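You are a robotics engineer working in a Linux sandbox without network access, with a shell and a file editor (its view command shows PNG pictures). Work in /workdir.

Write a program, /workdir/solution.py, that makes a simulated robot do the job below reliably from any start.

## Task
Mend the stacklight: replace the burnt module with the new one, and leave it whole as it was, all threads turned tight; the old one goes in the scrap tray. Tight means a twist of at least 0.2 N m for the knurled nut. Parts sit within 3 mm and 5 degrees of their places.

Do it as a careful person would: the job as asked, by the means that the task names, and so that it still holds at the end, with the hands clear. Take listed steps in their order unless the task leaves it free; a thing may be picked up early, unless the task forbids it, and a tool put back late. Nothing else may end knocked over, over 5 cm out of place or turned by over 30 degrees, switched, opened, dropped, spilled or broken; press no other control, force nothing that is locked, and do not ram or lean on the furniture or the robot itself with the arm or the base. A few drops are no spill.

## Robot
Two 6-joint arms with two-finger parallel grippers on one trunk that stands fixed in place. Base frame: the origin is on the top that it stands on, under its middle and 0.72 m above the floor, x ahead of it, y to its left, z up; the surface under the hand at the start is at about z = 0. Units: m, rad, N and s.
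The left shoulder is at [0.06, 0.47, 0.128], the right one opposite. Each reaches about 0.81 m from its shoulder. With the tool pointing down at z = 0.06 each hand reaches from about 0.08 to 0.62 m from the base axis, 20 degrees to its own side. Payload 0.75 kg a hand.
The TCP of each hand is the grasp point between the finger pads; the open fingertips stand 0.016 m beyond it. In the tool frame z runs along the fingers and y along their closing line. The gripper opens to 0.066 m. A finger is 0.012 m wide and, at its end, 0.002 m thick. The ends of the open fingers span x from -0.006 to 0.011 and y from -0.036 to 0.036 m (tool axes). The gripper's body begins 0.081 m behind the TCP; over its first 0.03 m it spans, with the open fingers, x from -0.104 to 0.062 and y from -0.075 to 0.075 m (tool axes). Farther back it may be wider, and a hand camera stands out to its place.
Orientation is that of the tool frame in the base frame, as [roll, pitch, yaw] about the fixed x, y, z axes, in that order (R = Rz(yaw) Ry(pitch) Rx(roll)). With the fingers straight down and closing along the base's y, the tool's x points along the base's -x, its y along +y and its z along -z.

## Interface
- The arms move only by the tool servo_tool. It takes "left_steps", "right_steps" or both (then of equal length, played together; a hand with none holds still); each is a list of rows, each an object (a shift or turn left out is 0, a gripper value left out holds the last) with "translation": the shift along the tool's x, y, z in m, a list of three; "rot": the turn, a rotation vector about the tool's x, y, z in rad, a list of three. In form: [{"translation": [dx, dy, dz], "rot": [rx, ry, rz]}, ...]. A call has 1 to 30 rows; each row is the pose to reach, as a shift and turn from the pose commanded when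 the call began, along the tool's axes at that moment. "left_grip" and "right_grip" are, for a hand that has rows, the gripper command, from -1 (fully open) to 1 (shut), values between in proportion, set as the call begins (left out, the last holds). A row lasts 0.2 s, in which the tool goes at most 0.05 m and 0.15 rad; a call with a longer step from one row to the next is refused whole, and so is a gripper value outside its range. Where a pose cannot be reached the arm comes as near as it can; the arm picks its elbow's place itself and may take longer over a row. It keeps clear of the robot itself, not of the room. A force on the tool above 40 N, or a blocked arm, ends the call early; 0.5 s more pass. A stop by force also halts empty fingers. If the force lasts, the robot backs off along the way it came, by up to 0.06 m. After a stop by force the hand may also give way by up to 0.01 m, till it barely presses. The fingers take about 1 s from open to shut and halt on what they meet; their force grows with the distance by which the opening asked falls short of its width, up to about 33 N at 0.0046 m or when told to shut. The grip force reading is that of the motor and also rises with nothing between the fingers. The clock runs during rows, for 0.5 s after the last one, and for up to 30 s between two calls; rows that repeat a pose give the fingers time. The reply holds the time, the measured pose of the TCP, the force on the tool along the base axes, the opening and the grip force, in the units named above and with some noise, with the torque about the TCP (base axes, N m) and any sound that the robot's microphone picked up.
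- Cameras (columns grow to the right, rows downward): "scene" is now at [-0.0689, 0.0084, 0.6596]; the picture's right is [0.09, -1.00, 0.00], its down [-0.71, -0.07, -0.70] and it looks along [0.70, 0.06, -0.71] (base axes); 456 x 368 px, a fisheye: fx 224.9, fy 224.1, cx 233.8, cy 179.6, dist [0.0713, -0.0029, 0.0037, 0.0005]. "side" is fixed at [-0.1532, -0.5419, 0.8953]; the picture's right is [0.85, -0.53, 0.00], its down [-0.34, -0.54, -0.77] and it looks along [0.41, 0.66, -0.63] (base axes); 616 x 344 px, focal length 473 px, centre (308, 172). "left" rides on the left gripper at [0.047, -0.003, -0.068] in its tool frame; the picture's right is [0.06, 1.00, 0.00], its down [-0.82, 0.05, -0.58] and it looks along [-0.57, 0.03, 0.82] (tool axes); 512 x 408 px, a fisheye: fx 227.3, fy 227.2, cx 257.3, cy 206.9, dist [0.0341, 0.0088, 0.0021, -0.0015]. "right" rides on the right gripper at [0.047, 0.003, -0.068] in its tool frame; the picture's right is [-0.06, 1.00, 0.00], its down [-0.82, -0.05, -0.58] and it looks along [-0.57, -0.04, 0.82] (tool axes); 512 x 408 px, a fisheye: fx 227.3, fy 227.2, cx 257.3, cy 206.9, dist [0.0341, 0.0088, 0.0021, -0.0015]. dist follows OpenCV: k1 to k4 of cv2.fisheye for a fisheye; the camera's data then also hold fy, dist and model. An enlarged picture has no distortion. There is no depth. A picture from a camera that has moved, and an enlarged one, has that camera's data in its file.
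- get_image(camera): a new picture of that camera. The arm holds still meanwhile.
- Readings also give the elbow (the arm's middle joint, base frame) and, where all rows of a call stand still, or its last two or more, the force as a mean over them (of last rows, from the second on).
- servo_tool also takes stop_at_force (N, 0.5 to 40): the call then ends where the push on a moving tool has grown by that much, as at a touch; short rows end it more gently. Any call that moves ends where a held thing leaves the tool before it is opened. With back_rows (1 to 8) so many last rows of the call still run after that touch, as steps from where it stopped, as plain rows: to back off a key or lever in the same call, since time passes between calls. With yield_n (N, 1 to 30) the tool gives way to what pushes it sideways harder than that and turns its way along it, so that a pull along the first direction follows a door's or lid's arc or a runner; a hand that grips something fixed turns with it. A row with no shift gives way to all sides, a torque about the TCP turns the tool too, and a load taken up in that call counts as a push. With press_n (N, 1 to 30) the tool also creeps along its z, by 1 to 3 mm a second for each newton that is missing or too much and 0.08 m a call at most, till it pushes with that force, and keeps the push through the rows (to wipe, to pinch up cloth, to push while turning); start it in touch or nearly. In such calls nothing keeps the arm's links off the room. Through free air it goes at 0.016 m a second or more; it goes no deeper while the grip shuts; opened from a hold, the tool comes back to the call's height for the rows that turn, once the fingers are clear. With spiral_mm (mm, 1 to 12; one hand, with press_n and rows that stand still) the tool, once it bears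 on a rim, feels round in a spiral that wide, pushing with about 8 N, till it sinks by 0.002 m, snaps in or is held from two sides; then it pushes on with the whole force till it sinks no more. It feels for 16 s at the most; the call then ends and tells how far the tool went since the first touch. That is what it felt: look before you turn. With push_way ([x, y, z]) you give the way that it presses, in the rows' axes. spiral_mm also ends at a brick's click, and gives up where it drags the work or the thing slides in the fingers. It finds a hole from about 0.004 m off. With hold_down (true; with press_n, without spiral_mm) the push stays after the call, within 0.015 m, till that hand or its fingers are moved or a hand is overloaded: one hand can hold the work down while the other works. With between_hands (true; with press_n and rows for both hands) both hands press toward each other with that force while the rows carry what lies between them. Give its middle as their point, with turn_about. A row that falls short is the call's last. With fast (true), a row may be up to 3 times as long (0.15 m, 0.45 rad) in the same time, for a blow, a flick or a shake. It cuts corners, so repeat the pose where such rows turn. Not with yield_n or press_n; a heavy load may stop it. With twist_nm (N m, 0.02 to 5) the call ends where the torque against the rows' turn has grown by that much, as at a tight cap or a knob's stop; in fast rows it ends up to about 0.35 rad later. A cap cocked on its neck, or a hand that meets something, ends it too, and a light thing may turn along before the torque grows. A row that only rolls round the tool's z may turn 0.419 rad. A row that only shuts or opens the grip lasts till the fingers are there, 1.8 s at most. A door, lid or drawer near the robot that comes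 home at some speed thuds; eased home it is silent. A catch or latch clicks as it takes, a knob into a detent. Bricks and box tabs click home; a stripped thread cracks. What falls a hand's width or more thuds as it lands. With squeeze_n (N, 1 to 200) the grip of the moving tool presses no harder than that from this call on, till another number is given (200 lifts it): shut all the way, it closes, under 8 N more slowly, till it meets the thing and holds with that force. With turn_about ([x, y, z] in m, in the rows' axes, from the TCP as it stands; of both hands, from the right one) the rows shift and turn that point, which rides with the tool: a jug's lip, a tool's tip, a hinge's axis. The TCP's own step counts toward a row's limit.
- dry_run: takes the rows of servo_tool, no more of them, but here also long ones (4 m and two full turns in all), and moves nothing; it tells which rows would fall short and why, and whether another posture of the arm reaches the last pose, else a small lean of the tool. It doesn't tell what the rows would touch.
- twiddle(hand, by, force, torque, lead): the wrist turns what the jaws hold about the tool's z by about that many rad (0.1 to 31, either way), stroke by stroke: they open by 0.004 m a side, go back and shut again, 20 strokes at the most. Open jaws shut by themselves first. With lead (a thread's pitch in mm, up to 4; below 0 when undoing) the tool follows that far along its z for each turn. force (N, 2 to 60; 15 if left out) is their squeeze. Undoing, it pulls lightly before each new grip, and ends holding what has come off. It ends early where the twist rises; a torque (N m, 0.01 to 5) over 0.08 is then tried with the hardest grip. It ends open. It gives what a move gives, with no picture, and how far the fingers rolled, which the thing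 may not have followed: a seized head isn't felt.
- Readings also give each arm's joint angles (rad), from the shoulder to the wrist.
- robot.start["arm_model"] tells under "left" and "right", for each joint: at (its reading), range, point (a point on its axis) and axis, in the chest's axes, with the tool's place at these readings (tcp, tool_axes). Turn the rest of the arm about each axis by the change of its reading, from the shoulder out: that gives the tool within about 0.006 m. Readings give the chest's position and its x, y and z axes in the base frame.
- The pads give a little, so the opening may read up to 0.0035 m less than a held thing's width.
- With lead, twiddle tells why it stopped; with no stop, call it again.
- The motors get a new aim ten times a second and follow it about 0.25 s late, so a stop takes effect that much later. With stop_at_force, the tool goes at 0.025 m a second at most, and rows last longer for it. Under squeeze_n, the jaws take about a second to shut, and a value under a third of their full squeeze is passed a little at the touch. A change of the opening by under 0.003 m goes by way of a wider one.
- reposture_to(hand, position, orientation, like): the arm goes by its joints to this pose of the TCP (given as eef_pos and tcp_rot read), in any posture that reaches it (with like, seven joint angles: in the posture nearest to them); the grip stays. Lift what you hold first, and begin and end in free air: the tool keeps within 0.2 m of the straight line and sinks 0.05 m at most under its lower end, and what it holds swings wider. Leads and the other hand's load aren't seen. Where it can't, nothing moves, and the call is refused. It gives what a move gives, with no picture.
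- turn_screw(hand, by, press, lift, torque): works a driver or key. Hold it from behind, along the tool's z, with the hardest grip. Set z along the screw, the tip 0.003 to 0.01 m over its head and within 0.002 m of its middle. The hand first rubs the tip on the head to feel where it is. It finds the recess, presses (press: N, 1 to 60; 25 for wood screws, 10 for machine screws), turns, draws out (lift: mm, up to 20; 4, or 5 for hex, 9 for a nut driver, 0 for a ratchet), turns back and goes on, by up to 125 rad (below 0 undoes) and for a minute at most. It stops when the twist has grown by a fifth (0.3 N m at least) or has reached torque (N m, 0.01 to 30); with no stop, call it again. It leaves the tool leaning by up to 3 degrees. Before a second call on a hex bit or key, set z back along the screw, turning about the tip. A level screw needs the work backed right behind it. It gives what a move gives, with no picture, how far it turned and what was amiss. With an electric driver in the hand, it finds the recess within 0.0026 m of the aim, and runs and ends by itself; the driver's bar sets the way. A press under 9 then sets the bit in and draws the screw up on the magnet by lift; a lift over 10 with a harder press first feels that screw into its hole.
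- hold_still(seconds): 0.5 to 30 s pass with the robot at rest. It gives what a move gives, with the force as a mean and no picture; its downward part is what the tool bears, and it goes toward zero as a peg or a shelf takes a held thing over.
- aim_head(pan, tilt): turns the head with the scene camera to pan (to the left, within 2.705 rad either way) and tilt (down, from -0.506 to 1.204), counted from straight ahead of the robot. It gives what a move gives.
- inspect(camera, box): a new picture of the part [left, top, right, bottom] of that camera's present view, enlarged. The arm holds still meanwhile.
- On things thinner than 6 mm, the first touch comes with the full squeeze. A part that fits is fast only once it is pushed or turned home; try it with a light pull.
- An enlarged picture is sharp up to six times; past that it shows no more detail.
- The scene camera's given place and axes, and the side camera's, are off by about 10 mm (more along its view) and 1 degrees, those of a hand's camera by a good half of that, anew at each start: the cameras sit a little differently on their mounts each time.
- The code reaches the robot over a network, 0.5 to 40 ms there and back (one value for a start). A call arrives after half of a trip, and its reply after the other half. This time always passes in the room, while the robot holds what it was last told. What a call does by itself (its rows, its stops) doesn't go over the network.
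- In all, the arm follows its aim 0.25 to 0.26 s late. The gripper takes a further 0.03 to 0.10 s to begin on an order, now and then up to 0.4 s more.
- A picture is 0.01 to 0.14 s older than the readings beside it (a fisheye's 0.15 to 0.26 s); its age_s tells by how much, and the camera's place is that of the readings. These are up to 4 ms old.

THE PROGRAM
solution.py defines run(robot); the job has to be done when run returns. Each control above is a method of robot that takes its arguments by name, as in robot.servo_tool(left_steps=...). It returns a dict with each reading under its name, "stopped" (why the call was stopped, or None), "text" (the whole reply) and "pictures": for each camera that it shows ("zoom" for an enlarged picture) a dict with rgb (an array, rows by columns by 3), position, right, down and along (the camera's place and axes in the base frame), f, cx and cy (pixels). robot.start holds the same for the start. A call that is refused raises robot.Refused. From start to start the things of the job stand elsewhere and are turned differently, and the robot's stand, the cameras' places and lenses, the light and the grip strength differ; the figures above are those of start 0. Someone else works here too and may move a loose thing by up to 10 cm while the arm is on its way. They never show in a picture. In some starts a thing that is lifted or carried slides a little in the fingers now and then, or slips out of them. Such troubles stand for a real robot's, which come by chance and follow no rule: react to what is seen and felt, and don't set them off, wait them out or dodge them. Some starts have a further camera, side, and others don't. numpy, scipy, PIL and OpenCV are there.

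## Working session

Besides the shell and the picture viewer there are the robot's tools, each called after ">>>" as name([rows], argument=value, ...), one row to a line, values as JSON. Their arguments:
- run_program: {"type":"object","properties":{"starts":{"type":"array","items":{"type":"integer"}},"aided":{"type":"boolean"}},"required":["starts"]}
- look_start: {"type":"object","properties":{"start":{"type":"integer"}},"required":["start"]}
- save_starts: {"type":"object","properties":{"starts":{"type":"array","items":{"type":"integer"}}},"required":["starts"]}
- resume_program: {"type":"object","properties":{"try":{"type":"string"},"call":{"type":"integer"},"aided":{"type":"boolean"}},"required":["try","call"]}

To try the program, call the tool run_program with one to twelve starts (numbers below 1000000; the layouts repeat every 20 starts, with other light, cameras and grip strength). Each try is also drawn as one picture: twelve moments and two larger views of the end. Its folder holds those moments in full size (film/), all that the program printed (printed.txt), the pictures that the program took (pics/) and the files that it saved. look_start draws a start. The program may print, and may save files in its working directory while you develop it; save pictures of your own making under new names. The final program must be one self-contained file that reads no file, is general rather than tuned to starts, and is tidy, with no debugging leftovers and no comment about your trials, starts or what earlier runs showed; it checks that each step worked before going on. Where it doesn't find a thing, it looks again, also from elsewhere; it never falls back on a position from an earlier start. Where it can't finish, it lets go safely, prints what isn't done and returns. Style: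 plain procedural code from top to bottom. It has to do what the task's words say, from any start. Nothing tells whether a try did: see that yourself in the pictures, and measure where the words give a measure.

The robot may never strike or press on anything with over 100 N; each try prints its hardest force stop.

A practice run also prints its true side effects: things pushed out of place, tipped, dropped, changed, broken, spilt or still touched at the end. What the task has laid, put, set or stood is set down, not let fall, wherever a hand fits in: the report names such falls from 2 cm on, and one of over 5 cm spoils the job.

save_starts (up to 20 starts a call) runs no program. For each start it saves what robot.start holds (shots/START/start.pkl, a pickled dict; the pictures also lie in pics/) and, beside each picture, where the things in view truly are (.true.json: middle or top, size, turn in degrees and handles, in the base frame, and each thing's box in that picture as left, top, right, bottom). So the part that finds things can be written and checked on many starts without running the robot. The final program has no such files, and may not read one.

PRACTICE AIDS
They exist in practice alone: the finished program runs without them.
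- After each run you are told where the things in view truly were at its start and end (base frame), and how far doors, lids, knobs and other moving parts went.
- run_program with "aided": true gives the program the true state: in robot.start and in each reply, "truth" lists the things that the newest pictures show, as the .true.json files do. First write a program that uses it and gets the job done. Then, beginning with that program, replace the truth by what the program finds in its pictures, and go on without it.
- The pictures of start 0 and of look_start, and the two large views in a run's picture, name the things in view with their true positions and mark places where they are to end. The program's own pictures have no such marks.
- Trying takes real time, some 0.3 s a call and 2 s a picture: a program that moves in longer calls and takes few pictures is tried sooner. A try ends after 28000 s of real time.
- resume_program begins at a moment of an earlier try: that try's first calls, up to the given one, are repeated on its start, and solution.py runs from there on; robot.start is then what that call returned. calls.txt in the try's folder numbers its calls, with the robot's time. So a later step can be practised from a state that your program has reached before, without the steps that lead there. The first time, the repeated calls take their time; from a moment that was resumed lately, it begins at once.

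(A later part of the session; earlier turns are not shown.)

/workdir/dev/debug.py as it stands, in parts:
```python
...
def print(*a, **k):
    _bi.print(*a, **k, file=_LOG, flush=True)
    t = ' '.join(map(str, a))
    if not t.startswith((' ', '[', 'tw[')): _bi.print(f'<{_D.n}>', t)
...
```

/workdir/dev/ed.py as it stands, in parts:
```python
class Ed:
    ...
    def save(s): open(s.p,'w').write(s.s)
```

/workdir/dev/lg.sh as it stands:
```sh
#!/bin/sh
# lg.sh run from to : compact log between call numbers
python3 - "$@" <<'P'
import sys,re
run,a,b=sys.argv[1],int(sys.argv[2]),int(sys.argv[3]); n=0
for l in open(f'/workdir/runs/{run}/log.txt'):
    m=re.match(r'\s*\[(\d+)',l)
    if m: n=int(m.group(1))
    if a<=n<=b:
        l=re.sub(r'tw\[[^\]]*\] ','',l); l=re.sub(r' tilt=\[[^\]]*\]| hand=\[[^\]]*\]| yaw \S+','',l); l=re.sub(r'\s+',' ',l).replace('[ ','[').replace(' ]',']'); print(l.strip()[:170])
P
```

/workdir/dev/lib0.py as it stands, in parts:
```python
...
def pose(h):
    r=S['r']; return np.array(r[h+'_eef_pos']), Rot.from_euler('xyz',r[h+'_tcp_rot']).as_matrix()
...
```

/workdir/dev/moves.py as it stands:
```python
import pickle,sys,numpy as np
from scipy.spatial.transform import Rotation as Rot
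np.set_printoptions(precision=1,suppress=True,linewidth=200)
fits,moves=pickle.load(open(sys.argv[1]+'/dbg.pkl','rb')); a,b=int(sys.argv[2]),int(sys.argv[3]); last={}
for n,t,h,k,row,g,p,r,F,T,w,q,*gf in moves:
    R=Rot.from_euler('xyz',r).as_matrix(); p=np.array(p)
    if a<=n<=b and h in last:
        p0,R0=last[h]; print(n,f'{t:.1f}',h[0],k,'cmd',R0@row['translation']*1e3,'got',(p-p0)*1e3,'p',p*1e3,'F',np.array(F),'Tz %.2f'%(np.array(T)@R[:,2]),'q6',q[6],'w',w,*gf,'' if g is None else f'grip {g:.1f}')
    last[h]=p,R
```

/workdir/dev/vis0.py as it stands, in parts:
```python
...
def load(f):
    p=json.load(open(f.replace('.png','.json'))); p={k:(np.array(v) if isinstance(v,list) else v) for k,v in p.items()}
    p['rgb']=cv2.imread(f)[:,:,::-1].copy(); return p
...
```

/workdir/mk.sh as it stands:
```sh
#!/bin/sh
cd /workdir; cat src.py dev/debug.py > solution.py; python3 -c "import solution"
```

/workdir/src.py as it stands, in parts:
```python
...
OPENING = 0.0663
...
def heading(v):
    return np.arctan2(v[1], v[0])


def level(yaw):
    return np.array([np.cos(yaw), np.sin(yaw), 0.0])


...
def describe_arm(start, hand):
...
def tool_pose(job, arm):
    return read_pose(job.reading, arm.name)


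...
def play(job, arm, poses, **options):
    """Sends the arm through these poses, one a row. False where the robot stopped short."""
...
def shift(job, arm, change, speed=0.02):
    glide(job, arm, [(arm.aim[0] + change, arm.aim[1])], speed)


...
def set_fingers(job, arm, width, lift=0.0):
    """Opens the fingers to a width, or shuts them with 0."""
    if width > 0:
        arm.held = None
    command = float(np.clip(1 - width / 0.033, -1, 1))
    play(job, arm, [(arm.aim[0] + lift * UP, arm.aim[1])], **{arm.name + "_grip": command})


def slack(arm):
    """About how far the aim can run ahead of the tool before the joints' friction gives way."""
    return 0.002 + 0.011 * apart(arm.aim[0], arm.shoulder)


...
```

```bash
cd /workdir && cat > dev/release.py <<'P'
import pickle,sys,glob,re,numpy as np
from scipy.spatial.transform import Rotation as Rot
np.set_printoptions(precision=1,suppress=True,linewidth=200)
rows=[]
for d in sorted(glob.glob('runs/0[345]*/dbg.pkl')):
    run=d.split('/')[1]
    fits,moves=pickle.load(open(d,'rb'))
    feel=[int(m.group(1)) for m in re.finditer(r'\[(\d+)\] t=\S+ feel_down',open(d.replace('dbg.pkl','log.txt')).read())]
    for i in range(1,len(moves)-1):
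        a,b,c=moves[i-1],moves[i],moves[i+1]
        if b[5] is not None and b[5]<-0.99 and a[10]>0.045 and a[10]<0.058 and a[2]==b[2]==c[2]:
            R=Rot.from_euler('xyz',a[7]).as_matrix()
            cmd=R@np.array(c[4]['translation'])
            opening=(np.array(b[6])-a[6])@R*1e3
            rise=(np.array(c[6])-b[6]-cmd)@R*1e3
            rows.append((run,b[0],a[6][2],opening,rise,any(0<b[0]-f<4 for f in feel)))
st=[r for r in rows if r[2]>0.08]
be=[r for r in rows if r[2]<=0.08]
for name,rs in (('stack',st),('bench',be)):
    o=np.array([r[3] for r in rs]); s=np.array([r[4] for r in rs])
    print(name,len(rs),'open |y| pct',np.percentile(abs(o[:,1]),[50,90,99,100]),'total |y|',np.percentile(abs(o[:,1]+s[:,1]),[50,90,99,100]))
    for r in sorted(rs,key=lambda r:-abs(r[3][1]+r[4][1]))[:8]: print('  ',r)
print('feel'); [print('  ',r) for r in rows if r[5]]
P
python3 dev/release.py; for r in 030_start14 031_start23 031_start25 042_start42 042_start55 042_start61 048_start89 049_start8166; do echo $r; grep -B1 -A1 feel_down runs/$r/log.txt | cut -c1-160; done
```

```text
stack 188 open |y| pct [0.4 3.  5.8 6.5] total |y| [ 0.8  2.8  4.7 11.6]
   ('049_start8166', 358, 0.1372, array([ 3.4, -6. ,  0.8]), array([-1.3, -5.6, 10.5]), True)
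   ('031_start39', 364, 0.1893, array([ 0.6, -4.4,  1.2]), array([ 0.8, -0.4,  6.2]), False)
   ('030_start19', 316, 0.1409, array([ 1. , -5.7,  2.8]), array([-1. ,  1.1,  7.5]), False)
   ('031_start35', 395, 0.1897, array([ 1.6, -4.5,  2.1]), array([-0.3,  0.1,  4.2]), False)
   ('031_start39', 405, 0.2089, array([ 1.8, -4. ,  2.3]), array([1.3, 0.1, 3.6]), False)
   ('048_start69', 804, 0.2195, array([-0. , -3.3,  0.8]), array([ 2.1, -0.4, -9.6]), False)
   ('030_start19', 357, 0.1645, array([-4.3, -5.7,  2. ]), array([0.5, 2. , 6.2]), False)
   ('048_start11229', 546, 0.2095, array([ 1. ,  3.2, -4.6]), array([-0.3,  0.4, -3.9]), False)
bench 200 open |y| pct [0.3 1.9 4.4 4.6] total |y| [0.8 3.3 5.6 6.4]
   ('049_start8166', 317, 0.0353, array([-1.5, -1.2,  2.8]), array([-4.2, -5.2,  8.8]), False)
   ('042_start42', 275, 0.0349, array([-5.3, -2.1,  2.4]), array([-11.4,  -3.7,  15.4]), False)
   ('038_start46', 396, 0.0342, array([-0.4, -1.3,  1.9]), array([ 0.1, -4.3,  7.5]), False)
   ('042_start42', 166, 0.023, array([ 0.7, -1.2,  2.1]), array([-1.8, -4.2,  7.5]), False)
   ('047_start8166', 312, 0.0354, array([0.7, 0.6, 0.5]), array([-4.6, -5.9,  8.3]), False)
   ('047_start11229', 193, 0.0229, array([ 0.1, -3.5,  2.1]), array([ 1.7, -1.5, 13.9]), False)
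   ('031_start35', 561, 0.0423, array([-0.4, -0.3,  1.3]), array([-2.2, -4.5,  4.5]), False)
   ('048_start104', 205, 0.0269, array([0.2, 0.5, 1.7]), array([0.3, 4.3, 5.7]), False)
feel
   ('049_start8166', 358, 0.1372, array([ 3.4, -6. ,  0.8]), array([-1.3, -5.6, 10.5]), True)
030_start14
   [497-505] lower f0=3.4 lead=7.2 off=[ 0.4 -0.7  2.9] F=[6.8, -12.1, 9.3]
[505] t=568.0 feel_down
   [506] t=572.1 STOP stopped in row 3 (left hand): it sank and bears again, or is held from two sides; the commanded pose is now the measured one ['the left to
031_start23
   [443-452] lower f0=4.8 lead=7.9 off=[-0.2  0.   2.1] F=[8.9, -13.6, 10.5]
[452] t=500.0 feel_down
   [453] t=504.5 STOP stopped in row 3 (left hand): it sank and bears again, or is held from two sides; the commanded pose is now the measured one ['the left to
031_start25
   [391-399] lower f0=4.9 lead=2.5 off=[0.5 0.2 4. ] F=[4.1, -3.7, 10.9]
[399] t=461.4 feel_down
   [400] t=465.4 STOP stopped in row 3 (left hand): it sank and bears again, or is held from two sides; the commanded pose is now the measured one ['the left to
042_start42
   [471-479] lower f0=4.3 lead=8.1 off=[ 0.1 -0.6  2.8] F=[6.4, -11.7, 9.5]
[479] t=555.5 feel_down
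   [480] t=559.2 STOP stopped in row 3 (left hand): it sank and bears again, or is held from two sides; the commanded pose is now the measured one ['the left to
042_start55
   [471-480] lower f0=4.7 lead=6.4 off=[ 0.3 -0.8  2.1] F=[7.7, -9.6, 10.0]
[480] t=536.2 feel_down
   [481] t=540.1 STOP stopped in row 3 (left hand): it sank and bears again, or is held from two sides; the commanded pose is now the measured one ['the left to
042_start61
   [503-511] lower f0=2.6 lead=1.1 off=[0.5 0.2 3. ] F=[1.6, -2.6, 8.9]
[511] t=609.5 feel_down
   [512] t=611.9 STOP stopped in row 3 (left hand): it sank and bears again, or is held from two sides; the commanded pose is now the measured one ['the left to
048_start89
   [535-544] lower f0=5.0 lead=14.4 off=[-0.6 -0.3  2.4] F=[7.4, 13.2, 10.3]
[544] t=722.3 feel_down
   [545] t=725.5 STOP stopped in row 3 (right hand): it sank and bears again, or is held from two sides; the commanded pose is now the measured one ['the right 
049_start8166
   [348-356] lower f0=4.6 lead=1.4 off=[ 0.8  2.3 11.6] F=[0.9, 0.6, 10.4]
[356] t=415.5 feel_down
   [357] t=432.3 STOP None ['the left tool went since the first touch: [-0.0009, 0.0017, -0.0021]']
--
   [518-525] lower f0=-2.3 lead=3.1 off=[0.2 0.3 3.1] F=[5.0, -6.9, 9.9]
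[525] t=605.5 feel_down
   [526] t=608.3 STOP stopped in row 3 (left hand): it sank and bears again, or is held from two sides; the commanded pose is now the measured one ['the left to
```

```bash
cd /workdir && python3 - <<'P'
from dev.ed import Ed
e=Ed()
e.sub('''    The robot moves the aim along by itself here, and leaves it a little below the tool.
    """
    arm = job.worker
    if play(job, arm, [arm.aim] * 3, press_n=6, spiral_mm=4, push_way=(-job.upright[:, 2] @ arm.aim[1]).tolist()):
        arm.aim = (tool_pose(job, arm)[0] - slack(arm) * job.upright[:, 2], arm.aim[1])
''','''    The robot moves the aim about by itself here. A stop by force sets it back to where the tool is.
    """
    arm, down = job.worker, -job.upright[:, 2]
    if play(job, arm, [arm.aim] * 3, press_n=6, spiral_mm=4, push_way=(down @ arm.aim[1]).tolist()):
        play(job, arm, [(arm.aim[0] + z * down, arm.aim[1]) for z in np.arange(0.002, 0.02, 0.002)], stop_at_force=3)
        arm.aim = tool_pose(job, arm)
''')
e.sub('''def set_fingers(job, arm, width, lift=0.0):
    """Opens the fingers to a width, or shuts them with 0."""
    if width > 0:
        arm.held = None
''','''def set_fingers(job, arm, width, lift=0.0):
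    """Sends the fingers to a width, which ends any hold that they had."""
    arm.held = None
''')
e.sub('''    """Shuts the fingers on the part between them."""
    position, axes = tool_pose(job, arm)
    part.in_hand = ((part.pose[0] - position) @ axes * [1, 0, 1], axes.T @ part.pose[1])
    set_fingers(job, arm, 0)
''','''    """Squeezes the part between the fingers with full force. Should it slip out, they stop short of the rod."""
    position, axes = tool_pose(job, arm)
    part.in_hand = ((part.pose[0] - position) @ axes * [1, 0, 1], axes.T @ part.pose[1])
    set_fingers(job, arm, 0 if part.name == "nut" else 2 * part.radius - 0.02)
''')
e.save()
P
cat > /tmp/t.py <<'P'


def run(robot):
    np.set_printoptions(precision=1, suppress=True)
    arm = describe_arm({**robot.start, **{k: v for k, v in _START.items() if k not in robot.start or k == 'pictures'}}, 'left')
P
grep -n "set_fingers(job, arm, 0)" src.py; cat > solution.py <<'P'
import numpy as np
from scipy.spatial.transform import Rotation
np.set_printoptions(precision=1, suppress=True)
def run(robot):
    def show(tag, r):
        print(tag, np.array(r['left_eef_pos'])*1e3, r['left_force'], r['left_grip_width'], r['left_grasp_force'], r['stopped'], [l for l in r['text'].split('\n') if 'heard' in l or 'since' in l])
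    r = robot.start; show('start', r)
    R = Rotation.from_euler('xyz', r['left_tcp_rot']).as_matrix()
    down = np.array([0, 0, 1.0])
    r = robot.servo_tool(left_steps=[{'translation': [0, 0, 0]}] * 3, press_n=6, spiral_mm=4, push_way=[0, 0, 1]); show('spiral', r)
    if not r['stopped']:
        r = robot.servo_tool(left_steps=[{'translation': (z * down).tolist()} for z in np.arange(0.002, 0.02, 0.002)], stop_at_force=3); show('sync', r)
    r = robot.servo_tool(left_steps=[{'translation': [0, 0, -0.0063]}], left_grip=-1); show('open', r)
    r = robot.servo_tool(left_steps=[{'translation': [0, 0, -0.012 * k]} for k in range(1, 11)]); show('rise', r)
P
```

```text
(no output)
```

>>> resume_program(try="049_start8166", call=356)

```text
start 8166: the program ran to its end; ended at 438 s after 4 calls; force stops 0; side effects: none; picture: runs/050_start8166/film.png
truly, at the start (base frame, m): green module middle [0.266, 0.14, 0.086], turned -90.0 degrees; new module middle [0.289, 0.237, 0.016], turned 167.0 degrees; red module middle [0.266, 0.14, 0.15], turned -90.0 degrees; buzzer module middle [0.266, 0.14, 0.177], turned -90.0 degrees; stacklight cover middle [0.266, 0.14, 0.193], turned -90.0 degrees; knurled nut middle [0.266, 0.14, 0.21], turned -90.0 degrees; burnt module middle [0.266, 0.14, 0.118], turned -90.0 degrees; scrap tray top [0.341, -0.015, 0.004], turned -90.0 degrees; thumb nut middle [0.216, -0.43, 0.011], turned -90.0 degrees; flanged bush middle [0.241, -0.348, 0.018], turned -90.0 degrees; flanged bush middle [0.241, -0.292, 0.018], turned -90.0 degrees; stacklight leaflet middle [0.53, 0.2, 0.133], turned -96.0 degrees; ring gear middle [0.386, -0.27, 0.012], turned -90.0 degrees; gear set leaflet middle [0.615, -0.49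, 0.133], turned -90.0 degrees; flanged bush middle [0.241, -0.236, 0.018], turned -90.0 degrees; flanged bush middle [0.241, -0.18, 0.018], turned -90.0 degrees
truly, at the end (base frame, m): green module middle [0.266, 0.14, 0.086], turned -90.0 degrees; new module middle [0.265, 0.14, 0.118], turned 12.0 degrees; red module middle [0.169, -0.002, 0.016], turned -109.0 degrees; buzzer module middle [0.189, 0.299, 0.011], turned -86.0 degrees; stacklight cover middle [0.303, 0.353, 0.006], turned -59.0 degrees; knurled nut middle [0.111, 0.208, 0.011], turned 85.0 degrees; burnt module middle [0.326, -0.01, 0.02], turned 12.0 degrees; scrap tray top [0.336, -0.015, 0.004], turned -89.0 degrees; scrap tray middle [0.336, -0.015, 0.018], turned -89.0 degrees; stacklight leaflet middle [0.53, 0.2, 0.133], turned -96.0 degrees; thumb nut middle [0.216, -0.43, 0.011], turned -90.0 degrees; flanged bush middle [0.241, -0.348, 0.018], turned -90.0 degrees; socket middle [0.016, 0.08, 0.014], turned -96.0 degrees; flanged bush middle [0.241, -0.292, 0.018], turned -90.0 degrees; ring gear middle [0.386, -0.27, 0.012], turned -90.0 degrees; flanged bush middle [0.241, -0.236, 0.018], turned -90.0 degrees
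start [261.2 132.5 139.3] [0.4, 3.3, 8.5] 0.0515 32.9 None []
spiral [260.5 133.9 137.9] [-0.1, 7.2, 6.6] 0.0515 32.7 None ['the left tool went since the first touch: [-0.001, 0.0014, -0.0012]']
sync [260.5 133.9 138.1] [0.5, 0.0, -0.4] 0.0515 33.2 stopped in row 3 (left hand): the force on the tool changed by as much as was asked; the commanded pose now lies on the row's line, as far along as the tool got []
open [259.4 135.5 139.3] [-1.6, 2.7, -5.2] 0.0661 0.1 None []
rise [260.5 144.  254.8] [0.2, -0.3, -7.3] 0.0661 0.1 None []
```

```bash
cd /workdir && python3 - <<'P'
from dev.ed import Ed
e=Ed()
e.sub('''    The robot moves the aim about by itself here. A stop by force sets it back to where the tool is.
    """
    arm, down = job.worker, -job.upright[:, 2]
    if play(job, arm, [arm.aim] * 3, press_n=6, spiral_mm=4, push_way=(down @ arm.aim[1]).tolist()):
        play(job, arm, [(arm.aim[0] + z * down, arm.aim[1]) for z in np.arange(0.002, 0.02, 0.002)], stop_at_force=3)
        arm.aim = tool_pose(job, arm)
''','''    The robot moves the aim along by itself here, and leaves it a little below the tool.
    """
    arm = job.worker
    if play(job, arm, [arm.aim] * 3, press_n=6, spiral_mm=4, push_way=(-job.upright[:, 2] @ arm.aim[1]).tolist()):
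        arm.aim = (tool_pose(job, arm)[0] - slack(arm) * job.upright[:, 2], arm.aim[1])
''')
e.sub('''    """Opens the fingers, takes the push off the arm and rises."""
    set_fingers(job, arm, OPENING, lead)
''','''    """Opens the fingers, takes the push off the arm, centres them where it has sprung aside, and rises."""
    position, axes = tool_pose(job, arm)
    set_fingers(job, arm, OPENING, lead)
    for _ in range(3):
        aside = (position - tool_pose(job, arm)[0]) @ axes[:, 1]
        if abs(aside) > 0.003:
            shift(job, arm, aside * axes[:, 1])
''')
e.save()
P
diff dev/src_v049.py src.py; ./mk.sh; tail -3 solution.py
```

```text
675,677c675,676
<     """Opens the fingers to a width, or shuts them with 0."""
<     if width > 0:
<         arm.held = None
---
>     """Sends the fingers to a width, which ends any hold that they had."""
>     arm.held = None
1031c1030
<     """Shuts the fingers on the part between them."""
---
>     """Squeezes the part between the fingers with full force. Should it slip out, they stop short of the rod."""
1034c1033
<     set_fingers(job, arm, 0)
---
>     set_fingers(job, arm, 0 if part.name == "nut" else 2 * part.radius - 0.02)
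1041c1040,1041
<     """Opens the fingers, takes the push off the arm and rises."""
---
>     """Opens the fingers, takes the push off the arm, centres them where it has sprung aside, and rises."""
>     position, axes = tool_pose(job, arm)
1042a1043,1046
>     for _ in range(3):
>         aside = (position - tool_pose(job, arm)[0]) @ axes[:, 1]
>         if abs(aside) > 0.003:
>             shift(job, arm, aside * axes[:, 1])
        if _D.job: _D.job.robot = None; _D.job.reading = dict(_D.job.reading); _pk.dump(_D.job, open('job.pkl', 'wb'))
        _pk.dump((_D.fits, _D.moves), open('dbg.pkl', 'wb'))
        print('END t', _t(), 'calls', _D.n)
```

>>> run_program(starts=[8166,107,39,19,35,42], aided=true)

```text
start 8166: the program ran to its end; ended at 745 s after 639 calls; force stops 0; side effects: none; picture: runs/051_start8166/film.png
truly, at the start (base frame, m): green module middle [0.266, 0.14, 0.086], turned -90.0 degrees; new module middle [0.289, 0.237, 0.016], turned 167.0 degrees; red module middle [0.266, 0.14, 0.15], turned -90.0 degrees; buzzer module middle [0.266, 0.14, 0.177], turned -90.0 degrees; stacklight cover middle [0.266, 0.14, 0.193], turned -90.0 degrees; knurled nut middle [0.266, 0.14, 0.21], turned -90.0 degrees; burnt module middle [0.266, 0.14, 0.118], turned -90.0 degrees; scrap tray top [0.341, -0.015, 0.004], turned -90.0 degrees; thumb nut middle [0.216, -0.43, 0.011], turned -90.0 degrees; flanged bush middle [0.241, -0.348, 0.018], turned -90.0 degrees; flanged bush middle [0.241, -0.292, 0.018], turned -90.0 degrees; stacklight leaflet middle [0.53, 0.2, 0.133], turned -96.0 degrees; ring gear middle [0.386, -0.27, 0.012], turned -90.0 degrees; gear set leaflet middle [0.615, -0.49, 0.133], turned -90.0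 degrees; flanged bush middle [0.241, -0.236, 0.018], turned -90.0 degrees; flanged bush middle [0.241, -0.18, 0.018], turned -90.0 degrees
truly, at the end (base frame, m): green module middle [0.265, 0.14, 0.086], turned -90.0 degrees; new module middle [0.266, 0.139, 0.118], turned 60.0 degrees; red module middle [0.266, 0.139, 0.15], turned -91.0 degrees; buzzer module middle [0.266, 0.139, 0.177], turned -90.0 degrees; stacklight cover middle [0.266, 0.139, 0.193], turned -93.0 degrees; knurled nut middle [0.266, 0.14, 0.21], turned 108.0 degrees; burnt module middle [0.326, -0.012, 0.02], turned 12.0 degrees; scrap tray top [0.337, -0.016, 0.004], turned -89.0 degrees; thumb nut middle [0.216, -0.43, 0.011], turned -90.0 degrees; flanged bush middle [0.241, -0.348, 0.018], turned -90.0 degrees; flanged bush middle [0.241, -0.292, 0.018], turned -90.0 degrees; ring gear middle [0.386, -0.27, 0.012], turned -90.0 degrees; flanged bush middle [0.241, -0.236, 0.018], turned -90.0 degrees; gear set leaflet middle [0.615, -0.49, 0.133], turned -90.0 degrees; stacklight leaflet middle [0.53, 0.2, 0.133], turned -96.0 degrees; flanged bush middle [0.241, -0.18, 0.018], turned -90.0 degrees
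<637> The stacklight is mended. Its nut is turned to 0.42 N m.
<639> END t 745.2 calls 639

start 107: the program ran to its end; ended at 719 s after 605 calls; force stops 0; side effects: none; picture: runs/051_start107/film.png
truly, at the start (base frame, m): green module middle [0.266, 0.14, 0.086], turned -90.0 degrees; new module middle [0.17, 0.174, 0.016], turned -106.0 degrees; red module middle [0.266, 0.14, 0.15], turned -90.0 degrees; buzzer module middle [0.266, 0.14, 0.177], turned -90.0 degrees; stacklight cover middle [0.266, 0.14, 0.193], turned -90.0 degrees; knurled nut middle [0.266, 0.14, 0.21], turned -90.0 degrees; burnt module middle [0.266, 0.14, 0.118], turned -90.0 degrees; scrap tray top [0.341, -0.015, 0.004], turned -90.0 degrees; thumb nut middle [0.216, -0.43, 0.011], turned -90.0 degrees; flanged bush middle [0.241, -0.348, 0.018], turned -90.0 degrees; flanged bush middle [0.241, -0.292, 0.018], turned -90.0 degrees; ring gear middle [0.386, -0.27, 0.012], turned -90.0 degrees; gear set leaflet middle [0.615, -0.49, 0.133], turned -90.0 degrees; flanged bush middle [0.241, -0.236, 0.018], turned -90.0 degrees; flanged bush middle [0.241, -0.18, 0.018], turned -90.0 degrees; stacklight leaflet middle [0.548, 0.085, 0.133], turned -87.0 degrees
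truly, at the end (base frame, m): green module middle [0.266, 0.14, 0.086], turned -90.0 degrees; new module middle [0.267, 0.141, 0.118], turned -10.0 degrees; red module middle [0.266, 0.141, 0.15], turned -106.0 degrees; buzzer module middle [0.267, 0.14, 0.177], turned -89.0 degrees; stacklight cover middle [0.266, 0.141, 0.193], turned -91.0 degrees; knurled nut middle [0.266, 0.14, 0.21], turned 69.0 degrees; burnt module middle [0.348, -0.008, 0.02], turned -16.0 degrees; scrap tray top [0.341, -0.015, 0.004], turned -90.0 degrees; thumb nut middle [0.216, -0.43, 0.011], turned -90.0 degrees; flanged bush middle [0.241, -0.348, 0.018], turned -90.0 degrees; flanged bush middle [0.241, -0.292, 0.018], turned -90.0 degrees; ring gear middle [0.386, -0.27, 0.012], turned -90.0 degrees; flanged bush middle [0.241, -0.236, 0.018], turned -90.0 degrees; gear set leaflet middle [0.615, -0.49, 0.133], turned -90.0 degrees; flanged bush middle [0.241, -0.18, 0.018], turned -90.0 degrees
<603> The stacklight is mended. Its nut is turned to 0.41 N m.
<605> END t 719.1 calls 605

start 39: the program ran to its end; ended at 674 s after 563 calls; force stops 0; side effects: none; picture: runs/051_start39/film.png
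truly, at the start (base frame, m): green module middle [0.266, 0.19, 0.086], turned -90.0 degrees; new module middle [0.181, -0.028, 0.016], turned -177.0 degrees; red module middle [0.266, 0.19, 0.15], turned -90.0 degrees; buzzer module middle [0.266, 0.19, 0.177], turned -90.0 degrees; stacklight cover middle [0.266, 0.19, 0.193], turned -90.0 degrees; knurled nut middle [0.266, 0.19, 0.21], turned -90.0 degrees; burnt module middle [0.266, 0.19, 0.118], turned -90.0 degrees; scrap tray top [0.341, 0.035, 0.004], turned -90.0 degrees; thumb nut middle [0.216, -0.38, 0.011], turned -90.0 degrees; flanged bush middle [0.241, -0.298, 0.018], turned -90.0 degrees; stacklight leaflet middle [0.558, 0.304, 0.133], turned -78.0 degrees; flanged bush middle [0.241, -0.242, 0.018], turned -90.0 degrees; gear set leaflet middle [0.615, -0.44, 0.133], turned -90.0 degrees; ring gear middle [0.386, -0.22, 0.012], turned -90.0 degrees; flanged bush middle [0.241, -0.186, 0.018], turned -90.0 degrees
truly, at the end (base frame, m): green module middle [0.265, 0.19, 0.086], turned -90.0 degrees; new module middle [0.265, 0.19, 0.118], turned -161.0 degrees; red module middle [0.265, 0.19, 0.15], turned -107.0 degrees; buzzer module middle [0.265, 0.19, 0.177], turned -83.0 degrees; stacklight cover middle [0.265, 0.19, 0.193], turned -78.0 degrees; knurled nut middle [0.266, 0.19, 0.21], turned 120.0 degrees; burnt module middle [0.348, 0.038, 0.02], turned -81.0 degrees; scrap tray top [0.341, 0.035, 0.004], turned -90.0 degrees; thumb nut middle [0.216, -0.38, 0.011], turned -90.0 degrees; flanged bush middle [0.241, -0.298, 0.018], turned -90.0 degrees; stacklight leaflet middle [0.558, 0.304, 0.133], turned -78.0 degrees; flanged bush middle [0.241, -0.242, 0.018], turned -90.0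 degrees; gear set leaflet middle [0.615, -0.44, 0.133], turned -90.0 degrees; ring gear middle [0.386, -0.22, 0.012], turned -90.0 degrees; flanged bush middle [0.241, -0.186, 0.018], turned -90.0 degrees; flanged bush middle [0.241, -0.13, 0.018], turned -90.0 degrees
<562> The stacklight is mended. Its nut is turned to 0.35 N m.
<563> END t 674.2 calls 563

start 19: the program ran to its end; ended at 680 s after 548 calls; force stops 0; side effects: none; picture: runs/051_start19/film.png
truly, at the start (base frame, m): green module middle [0.266, 0.19, 0.086], turned -90.0 degrees; new module middle [0.181, -0.028, 0.016], turned -177.0 degrees; red module middle [0.266, 0.19, 0.15], turned -90.0 degrees; buzzer module middle [0.266, 0.19, 0.177], turned -90.0 degrees; stacklight cover middle [0.266, 0.19, 0.193], turned -90.0 degrees; knurled nut middle [0.266, 0.19, 0.21], turned -90.0 degrees; burnt module middle [0.266, 0.19, 0.118], turned -90.0 degrees; scrap tray top [0.341, 0.035, 0.004], turned -90.0 degrees; thumb nut middle [0.216, -0.38, 0.011], turned -90.0 degrees; flanged bush middle [0.241, -0.298, 0.018], turned -90.0 degrees; flanged bush middle [0.241, -0.242, 0.018], turned -90.0 degrees; gear set leaflet middle [0.615, -0.44, 0.133], turned -90.0 degrees; ring gear middle [0.386, -0.22, 0.012], turned -90.0 degrees; flanged bush middle [0.241, -0.186, 0.018], turned -90.0 degrees; stacklight leaflet middle [0.558, 0.304, 0.133], turned -78.0 degrees
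truly, at the end (base frame, m): green module middle [0.266, 0.19, 0.086], turned -90.0 degrees; new module middle [0.265, 0.19, 0.118], turned -160.0 degrees; red module middle [0.265, 0.19, 0.15], turned -106.0 degrees; buzzer module middle [0.265, 0.19, 0.177], turned -85.0 degrees; stacklight cover middle [0.265, 0.19, 0.193], turned -91.0 degrees; knurled nut middle [0.266, 0.19, 0.21], turned 112.0 degrees; burnt module middle [0.34, 0.034, 0.02], turned -87.0 degrees; scrap tray top [0.341, 0.035, 0.004], turned -90.0 degrees; thumb nut middle [0.216, -0.38, 0.011], turned -90.0 degrees; flanged bush middle [0.241, -0.298, 0.018], turned -90.0 degrees; stacklight leaflet middle [0.558, 0.304, 0.133], turned -78.0 degrees; flanged bush middle [0.241, -0.242, 0.018], turned -90.0 degrees; gear set leaflet middle [0.615, -0.44, 0.133], turned -90.0 degrees; ring gear middle [0.386, -0.22, 0.012], turned -90.0 degrees; flanged bush middle [0.241, -0.186, 0.018], turned -90.0 degrees
<547> The stacklight is mended. Its nut is turned to 0.35 N m.
<548> END t 680.1 calls 548

start 35: the program ran to its end; ended at 742 s after 624 calls; force stops 0; side effects: none; picture: runs/051_start35/film.png
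truly, at the start (base frame, m): green module middle [0.266, 0.19, 0.086], turned -90.0 degrees; new module middle [0.198, 0.198, 0.016], turned -143.0 degrees; red module middle [0.266, 0.19, 0.15], turned -90.0 degrees; buzzer module middle [0.266, 0.19, 0.177], turned -90.0 degrees; stacklight cover middle [0.266, 0.19, 0.193], turned -90.0 degrees; knurled nut middle [0.266, 0.19, 0.21], turned -90.0 degrees; burnt module middle [0.266, 0.19, 0.118], turned -90.0 degrees; scrap tray top [0.325, 0.077, 0.004], turned 4.0 degrees; thumb nut middle [0.216, -0.38, 0.011], turned -90.0 degrees; flanged bush middle [0.241, -0.298, 0.018], turned -90.0 degrees; flanged bush middle [0.241, -0.242, 0.018], turned -90.0 degrees; gear set leaflet middle [0.615, -0.44, 0.133], turned -90.0 degrees; ring gear middle [0.386, -0.22, 0.012], turned -90.0 degrees; flanged bush middle [0.241, -0.186, 0.018], turned -90.0 degrees; stacklight leaflet middle [0.52, 0.129, 0.133], turned -90.0 degrees
truly, at the end (base frame, m): green module middle [0.265, 0.19, 0.086], turned -90.0 degrees; new module middle [0.266, 0.189, 0.118], turned 2.0 degrees; red module middle [0.266, 0.19, 0.15], turned -107.0 degrees; buzzer module middle [0.267, 0.19, 0.177], turned -87.0 degrees; stacklight cover middle [0.267, 0.191, 0.193], turned -87.0 degrees; knurled nut middle [0.266, 0.19, 0.21], turned 80.0 degrees; burnt module middle [0.324, 0.078, 0.02], turned -81.0 degrees; scrap tray top [0.325, 0.077, 0.004], turned 4.0 degrees; thumb nut middle [0.216, -0.38, 0.011], turned -90.0 degrees; flanged bush middle [0.241, -0.298, 0.018], turned -90.0 degrees; flanged bush middle [0.241, -0.242, 0.018], turned -90.0 degrees; gear set leaflet middle [0.615, -0.44, 0.133], turned -90.0 degrees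; ring gear middle [0.386, -0.22, 0.012], turned -90.0 degrees; flanged bush middle [0.241, -0.186, 0.018], turned -90.0 degrees
<220> Setback: the burnt module left the fingers.
<623> The stacklight is mended. Its nut is turned to 0.37 N m.
<624> END t 741.6 calls 624

start 42: the program ran to its end; ended at 734 s after 608 calls; force stops 0; side effects: none; picture: runs/051_start42/film.png
truly, at the start (base frame, m): green module middle [0.266, 0.14, 0.086], turned -90.0 degrees; new module middle [0.322, 0.098, 0.016], turned 20.0 degrees; red module middle [0.266, 0.14, 0.15], turned -90.0 degrees; buzzer module middle [0.266, 0.14, 0.177], turned -90.0 degrees; stacklight cover middle [0.266, 0.14, 0.193], turned -90.0 degrees; knurled nut middle [0.266, 0.14, 0.21], turned -90.0 degrees; burnt module middle [0.266, 0.14, 0.118], turned -90.0 degrees; scrap tray top [0.192, -0.009, 0.004], turned 148.0 degrees; thumb nut middle [0.216, -0.43, 0.011], turned -90.0 degrees; flanged bush middle [0.241, -0.348, 0.018], turned -90.0 degrees; flanged bush middle [0.241, -0.292, 0.018], turned -90.0 degrees; ring gear middle [0.386, -0.27, 0.012], turned -90.0 degrees; gear set leaflet middle [0.615, -0.49, 0.133], turned -90.0 degrees; flanged bush middle [0.241, -0.236, 0.018], turned -90.0 degrees; stacklight leaflet middle [0.568, 0.115, 0.133], turned -77.0 degrees; flanged bush middle [0.241, -0.18, 0.018], turned -90.0 degrees
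truly, at the end (base frame, m): green module middle [0.266, 0.14, 0.086], turned -90.0 degrees; new module middle [0.266, 0.14, 0.118], turned -16.0 degrees; red module middle [0.267, 0.14, 0.15], turned -151.0 degrees; buzzer module middle [0.266, 0.141, 0.177], turned -96.0 degrees; stacklight cover middle [0.266, 0.141, 0.193], turned -91.0 degrees; knurled nut middle [0.266, 0.14, 0.21], turned 58.0 degrees; burnt module middle [0.197, -0.007, 0.02], turned -104.0 degrees; scrap tray top [0.192, -0.009, 0.004], turned 148.0 degrees; thumb nut middle [0.216, -0.43, 0.011], turned -90.0 degrees; flanged bush middle [0.241, -0.348, 0.018], turned -90.0 degrees; flanged bush middle [0.241, -0.292, 0.018], turned -90.0 degrees; ring gear middle [0.386, -0.27, 0.012], turned -90.0 degrees; flanged bush middle [0.241, -0.236, 0.018], turned -90.0 degrees; gear set leaflet middle [0.615, -0.49, 0.133], turned -90.0 degrees; flanged bush middle [0.241, -0.18, 0.018], turned -90.0 degrees
<606> The stacklight is mended. Its nut is turned to 0.41 N m.
<608> END t 734.5 calls 608
```

```bash
cd /workdir && cp src.py solution.py && cp src.py dev/src_v051.py && dev/lg.sh 051_start35 205 230 | cut -c1-260; python3 dev/moves.py runs/051_start35 215 224 | cut -c1-200; grep -h "heard" runs/051*/log.txt; python3 dev/release.py | head -22
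```

```text
[206] look burnt module q=0.91 d=[-0.7 -0.7 -4.] true [0.266, 0.19, 0.118] tilt 0 err [-13.8 3.3 2.2]
[209] look burnt module q=0.92 d=[6.7 2.1 -0.3] true [0.266, 0.19, 0.118] tilt 0 err [-7.3 5.4 1.9]
[210-216] lower f0=5.0 lead=0.0 off=[0.5 0.5 -0.7] F=[1.4, -1.0, 3.7]
[219] look burnt module q=0.87 d=[0.8 -1.7 1.1] true [0.265, 0.19, 0.118] tilt 0 err [-3.8 4.6 2.3]
Setback: the burnt module left the fingers.
[220] t=259.7 regain_footing burnt module
[224] look burnt module q=0.91 d=[-0.7 -0.8 -4.6] true [0.266, 0.19, 0.118] tilt 0 err [-13.7 2.8 1.5]
[224] t=262.8 take_off burnt module
[227] look burnt module q=0.89 d=[-0.8 -0.2 -2.5] true [0.266, 0.19, 0.118] tilt 0 err [-13.9 3.7 3.6]
[230] look burnt module q=0.89 d=[6.8 0.9 -1.9] true [0.266, 0.19, 0.118] tilt 0 err [-7.1 4.5 1.7]
215 252.5 l 1 cmd [-0.7 -0.4 -4. ] got [-0.2 -0.2 -4.4] p [262.2 194.3 142.5] F [ 1.  -0.3  2.9] Tz 0.03 q6 -0.176 w 0.0658 0.1 
216 253.2 l 1 cmd [-0.7 -0.2 -2.6] got [-0.4  0.2 -3.3] p [261.8 194.5 139.2] F [ 1.4 -1.   3.7] Tz 0.05 q6 -0.176 w 0.0658 0.0 
217 254.3 l 1 cmd [0. 0. 0.] got [ 1.   0.8 -0.6] p [262.8 195.3 138.6] F [ 1.1 -0.4  5.2] Tz -0.00 q6 -0.176 w 0.053 33.1 grip -0.0
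220 259.7 l 14 cmd [  1.1   1.9 138.2] got [  0.2   0.5 130. ] p [263.  195.8 268.6] F [-1.2  2.6 -6.1] Tz -0.03 q6 -0.145 w 0.0341 0.1 
221 260.8 l 1 cmd [0. 0. 0.] got [-0.3  0.   0.3] p [262.7 195.8 268.9] F [-1.4  1.2 -5.5] Tz 0.03 q6 -0.145 w 0.0661 0.1 grip -1.0
222 261.6 l 1 cmd [  1.8   1.8 -16.7] got [  0.9  -1.6 -13.5] p [263.6 194.2 255.4] F [ 6.6 -8.   4.4] Tz 0.02 q6 -0.148 w 0.0661 0.1 
stack 218 open |y| pct [0.5 3.1 6.  6.5] total |y| [ 0.9  3.   7.9 11.6]
   ('049_start8166', 358, 0.1372, array([ 3.4, -6. ,  0.8]), array([-1.3, -5.6, 10.5]), True)
   ('051_start35', 468, 0.2079, array([ 1.5, -4.4,  0.9]), array([-0.3, -4.3, -0.1]), False)
   ('051_start39', 373, 0.1886, array([ 2. , -6.1,  3.2]), array([ 0.4, -1.9, -0.7]), False)
   ('051_start35', 430, 0.1887, array([ 2.6, -5.6,  3.2]), array([ 0.6, -1.2, -0.3]), False)
   ('051_start19', 280, 0.1397, array([ 1.3, -3.5,  2.9]), array([ 0.3, -2.1, -0.1]), False)
   ('051_start39', 415, 0.2096, array([ 1.2, -4.1,  2.2]), array([ 0.1, -1.4, -0.1]), False)
   ('051_start8166', 409, 0.162, array([-0.9, -3.1,  2. ]), array([-0.2, -1.9, -0.1]), False)
   ('031_start39', 364, 0.1893, array([ 0.6, -4.4,  1.2]), array([ 0.8, -0.4,  6.2]), False)
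bench 229 open |y| pct [0.3 1.9 4.5 5. ] total |y| [0.9 3.8 6.5 9.7]
   ('051_start35', 130, 0.021, array([ 0.1, -5. ,  0.6]), array([-0.1, -4.7, -0.1]), False)
   ('051_start8166', 134, 0.0185, array([ 0.3, -4.5,  0.8]), array([ 0.1, -4.2, -0. ]), False)
   ('051_start42', 133, 0.0175, array([0.6, 3.7, 1.1]), array([0.2, 2.8, 0.2]), False)
   ('051_start42', 280, 0.0372, array([-5. , -2. ,  2.6]), array([-11.3,  -4.5,  16. ]), False)
   ('049_start8166', 317, 0.0353, array([-1.5, -1.2,  2.8]), array([-4.2, -5.2,  8.8]), False)
   ('051_start107', 169, 0.0222, array([0.3, 0.9, 1.5]), array([-0.7,  5.3,  5. ]), False)
   ('051_start8166', 321, 0.0348, array([-1. ,  0.5,  2.1]), array([-3.5, -6.5,  8.1]), False)
   ('042_start42', 275, 0.0349, array([-5.3, -2.1,  2.4]), array([-11.4,  -3.7,  15.4]), False)
feel
   ('049_start8166', 358, 0.1372, array([ 3.4, -6. ,  0.8]), array([-1.3, -5.6, 10.5]), True)
```

```bash
cd /workdir && python3 dev/moves.py runs/051_start35 467 472 | cut -c1-200; echo; python3 dev/moves.py runs/051_start35 129 134 | cut -c1-200; echo; python3 dev/moves.py runs/051_start8166 133 138 | cut -c1-200; echo; python3 dev/moves.py runs/051_start39 372 377 | cut -c1-200;echo; python3 dev/moves.py runs/051_start42 132 137 | cut -c1-200; echo;  python3 dev/moves.py runs/051_start42 276 282 | cut -c1-200
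```

```text
467 531.0 l 1 cmd [-0.1 -0.1 -2. ] got [ 0.  -0.1 -0.1] p [262.9 195.2 207.9] F [ 3.8 -2.3 20.3] Tz 0.02 q6 -0.134 w 0.0527 33.7 
468 531.7 l 1 cmd [-0.1  0.1  5.9] got [-4.6 -1.1 -0.5] p [258.3 194.1 207.4] F [-4.3  2.2  6.8] Tz 0.05 q6 -0.14 w 0.0659 0.1 grip -1.0
469 532.4 l 1 cmd [ 3.7  2.4 -0.4] got [0.2 0.  0.1] p [258.5 194.1 207.5] F [-4.6 -0.4  8.7] Tz 0.06 q6 -0.148 w 0.0656 0.0 
470 533.1 l 1 cmd [ 3.5  2.3 -0.4] got [0.2 0.2 0.1] p [258.7 194.3 207.6] F [-8.4 -0.3  8.5] Tz 0.02 q6 -0.162 w 0.0652 0.0 
471 533.8 l 1 cmd [ 3.3  2.1 -0.3] got [ 0.4 -0.1 -0.1] p [259.1 194.2 207.5] F [-7.9 -2.2 10.9] Tz -0.01 q6 -0.171 w 0.0651 0.0 
472 535.4 l 5 cmd [-0.7  1.  53.8] got [ 9.7  9.3 46.3] p [268.8 203.5 253.8] F [-5.6  6.2 -5.6] Tz 0.02 q6 -0.159 w 0.0659 0.0 

129 164.3 l 1 cmd [-0.2  0.2 -3. ] got [ 0.1 -0.4 -0.4] p [104.2 202.6  21. ] F [-0.6  1.4 16.6] Tz -0.02 q6 -0.131 w 0.0529 33.0 
130 165.5 l 1 cmd [-0.   0.   2.6] got [-5.  -0.7 -0.2] p [ 99.2 201.9  20.8] F [-2.8 -3.4  9.6] Tz -0.04 q6 -0.133 w 0.0653 0.1 grip -1.0
131 166.2 l 1 cmd [ 4.9  0.8 -0.4] got [0.3 0.  0.1] p [ 99.5 201.9  20.9] F [-6.7 -2.5  8.6] Tz -0.07 q6 -0.143 w 0.0646 0.1 
132 166.9 l 1 cmd [ 4.7  0.7 -0.4] got [0.2 0.  0.2] p [ 99.7 201.9  21.1] F [-11.6  -1.1  11.7] Tz -0.10 q6 -0.152 w 0.0645 0.1 
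133 167.7 l 1 cmd [ 4.5  0.7 -0.4] got [0.2 0.3 0.1] p [ 99.9 202.2  21.2] F [-14.8   0.4  12. ] Tz -0.12 q6 -0.169 w 0.0641 0.0 
134 169.4 l 6 cmd [ 0.5  0.5 70. ] got [15.   8.8 60.7] p [114.9 211.   81.9] F [ 0.2 -0.9 -8. ] Tz -0.00 q6 -0.157 w 0.0661 0.1 

133 166.6 l 1 cmd [ 0.1 -0.1 -3. ] got [ 0.4 -0.1 -0.5] p [304.1 352.3  18.5] F [-2.2  1.  18.1] Tz -0.03 q6 -0.12 w 0.0526 32.8 
134 167.8 l 1 cmd [-0.   0.   2.5] got [-2.2 -4.  -0.5] p [301.9 348.3  18. ] F [-2.5 -3.7  6.6] Tz -0.07 q6 -0.113 w 0.0655 0.1 grip -1.0
135 168.6 l 1 cmd [ 2.   4.1 -0.3] got [0.  0.3 0. ] p [301.9 348.6  18. ] F [-4.  -6.6  9.4] Tz -0.12 q6 -0.126 w 0.0649 0.2 
136 169.3 l 1 cmd [ 1.9  3.8 -0.3] got [0.  0.1 0. ] p [301.9 348.7  18. ] F [-8.1 -7.3 10.1] Tz -0.07 q6 -0.138 w 0.0645 0.0 
137 170.0 l 1 cmd [ 1.8  3.7 -0.3] got [0.2 0.5 0.2] p [302.1 349.2  18.2] F [ -9.4 -11.   10.2] Tz -0.09 q6 -0.157 w 0.0638 0.2 
138 171.7 l 6 cmd [-0.2  1.7 70. ] got [ 1.2 16.8 59.8] p [303.3 366.   78. ] F [ 0.9 -0.4 -8. ] Tz -0.04 q6 -0.15 w 0.0659 0.1 

372 429.0 l 1 cmd [-0.1 -0.1 -2. ] got [ 0.  -0.2 -0.3] p [263.6 188.2 188.6] F [ 4.8 -2.5 15.2] Tz 0.01 q6 -0.164 w 0.0523 32.9 
373 430.2 l 1 cmd [-0.1  0.   5.2] got [-6.5 -1.6 -2.7] p [257.1 186.6 185.9] F [-1.9  4.2 -3.4] Tz 0.04 q6 -0.161 w 0.0662 0.1 grip -1.0
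374 431.0 l 1 cmd [ 5.3  3.1 -0.5] got [3.4 2.6 0.4] p [260.5 189.2 186.3] F [-3.2  4.  -1.8] Tz 0.02 q6 -0.171 w 0.0662 0.0 
375 432.7 l 6 cmd [-0.4 -0.  73.1] got [ 1.1 -0.1 69.3] p [261.6 189.1 255.6] F [-2.4  3.9 -5. ] Tz 0.01 q6 -0.148 w 0.0662 0.0 
376 433.6 l 1 cmd [0.6 5.7 0. ] got [-1.   4.6  0.9] p [260.6 193.7 256.5] F [-3.3  4.1 -5.1] Tz -0.02 q6 -0.148 w 0.0662 0.1 

132 164.7 l 1 cmd [-0.1  0.  -3. ] got [ 0.1 -0.1 -0.2] p [282.2 310.5  17.5] F [-1.5 -0.5 18.1] Tz 0.05 q6 0.038 w 0.053 32.9 
133 166.0 l 1 cmd [-0.   0.   2.9] got [ 1.7  3.4 -1. ] p [283.9 313.9  16.5] F [-1.9  2.7  0.2] Tz -0.07 q6 0.044 w 0.0657 0.1 grip -1.0
134 166.7 l 1 cmd [-2.1 -3.1 -0.1] got [-0.7 -0.6 -0.2] p [283.2 313.3  16.3] F [0.2 5.8 7.9] Tz 0.00 q6 0.049 w 0.0653 0.0 
135 168.4 l 6 cmd [-0.4  0.6 70. ] got [-7.  -1.5 62.9] p [276.2 311.8  79.2] F [ 1.4 -0.1 -7. ] Tz 0.05 q6 0.051 w 0.066 0.1 
136 171.5 l 12 cmd [  -8.3 -171.   171.2] got [  -9.8 -169.3  175.9] p [266.4 142.5 255.1] F [-5.   8.1 -6. ] Tz 0.00 q6 -0.03 w 0.066 0.0 

276 330.6 r 1 cmd [-0.2 -0.3 -3. ] got [-0.9 -0.7 -3.3] p [379.4  47.2  39.1] F [2.5 1.7 4. ] Tz -0.03 q6 1.791 w 0.0512 32.9 
277 331.3 r 1 cmd [ 0.1 -0.1 -3. ] got [-0.1  0.3 -1.5] p [379.3  47.5  37.6] F [ 0.2 -0.8  4.8] Tz -0.05 q6 1.789 w 0.0512 33.0 
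278 332.0 r 1 cmd [ 0.1 -0.2 -3. ] got [ 0.4  1.2 -0.2] p [379.7  48.7  37.4] F [1.8 0.6 7.6] Tz -0.02 q6 1.784 w 0.0512 32.8 
279 332.7 r 1 cmd [-0.  -0.6 -3. ] got [ 0.4  0.8 -0.2] p [380.1  49.5  37.2] F [ 6.3  5.4 11.4] Tz 0.05 q6 1.778 w 0.0512 33.0 
280 334.0 r 1 cmd [ 0.  -0.   7.2] got [-0.7 -3.2 -5. ] p [379.4  46.3  32.2] F [2.  4.2 1.9] Tz -0.04 q6 1.778 w 0.066 0.0 grip -1.0
281 335.7 r 6 cmd [-0.1  1.1 70. ] got [-3.4 -1.9 50.3] p [376.   44.4  82.5] F [ 0.9  1.1 -7.3] Tz 0.04 q6 1.88 w 0.066 0.1 
```

```bash
cd /workdir && python3 - <<'P'
from dev.ed import Ed
e=Ed()
e.sub('''    """Opens the fingers, takes the push off the arm, centres them where it has sprung aside, and rises."""
    position, axes = tool_pose(job, arm)
    set_fingers(job, arm, OPENING, lead)
    for _ in range(3):
        aside = (position - tool_pose(job, arm)[0]) @ axes[:, 1]
        if abs(aside) > 0.003:
            shift(job, arm, aside * axes[:, 1])
''','''    """Opens the fingers, takes the push off the arm and rises."""
    set_fingers(job, arm, OPENING, lead)
''')
e.sub('''    The robot moves the aim along by itself here, and leaves it a little below the tool.
    """
    arm = job.worker
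    if play(job, arm, [arm.aim] * 3, press_n=6, spiral_mm=4, push_way=(-job.upright[:, 2] @ arm.aim[1]).tolist()):
''','''    Where it finds nothing, the robot leaves the aim below the tool and aside of it. The push from the side is let off.
    """
    arm = job.worker
    if play(job, arm, [arm.aim] * 3, press_n=6, spiral_mm=4, push_way=(-job.upright[:, 2] @ arm.aim[1]).tolist()):
        across = level(heading(arm.aim[0] - arm.shoulder) + np.pi / 2)
        for _ in range(4):
            shift(job, arm, 0.001 * (job.reading[arm.name + "_force"] @ across) * across)
''')
e.save()
P
cat > solution.py <<'P'
import numpy as np
from scipy.spatial.transform import Rotation
np.set_printoptions(precision=1, suppress=True)
def run(robot):
    r = robot.start
    R = Rotation.from_euler('xyz', r['left_tcp_rot']).as_matrix()
    out = np.array(r['left_eef_pos']) - [0.06, 0.47, 0]; a = np.arctan2(out[1], out[0]) + np.pi / 2
    across = np.array([np.cos(a), np.sin(a), 0])
    def show(tag, r):
        print(tag, np.array(r['left_eef_pos'])*1e3, 'across %.1f' % (np.array(r['left_eef_pos']) @ across * 1e3), r['left_force'], 'F %.1f' % (r['left_force'] @ across), r['left_grip_width'], r['stopped'], [l for l in r['text'].split('\n') if 'heard' in l or 'since' in l])
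    show('start', r)
    r = robot.servo_tool(left_steps=[{'translation': [0, 0, 0]}] * 3, press_n=6, spiral_mm=4, push_way=[0, 0, 1]); show('spiral', r)
    if not r['stopped']:
        for _ in range(4):
            r = robot.servo_tool(left_steps=[{'translation': (0.001 * (r['left_force'] @ across) * across @ R).tolist()}]); show('relief', r)
    r = robot.servo_tool(left_steps=[{'translation': (np.array([0, 0, 0.0063]) @ R).tolist()}], left_grip=-1); show('open', r)
    r = robot.servo_tool(left_steps=[{'translation': (np.array([0, 0, 0.012 * k]) @ R).tolist()} for k in range(1, 11)]); show('rise', r)
P
```

```text
(no output)
```

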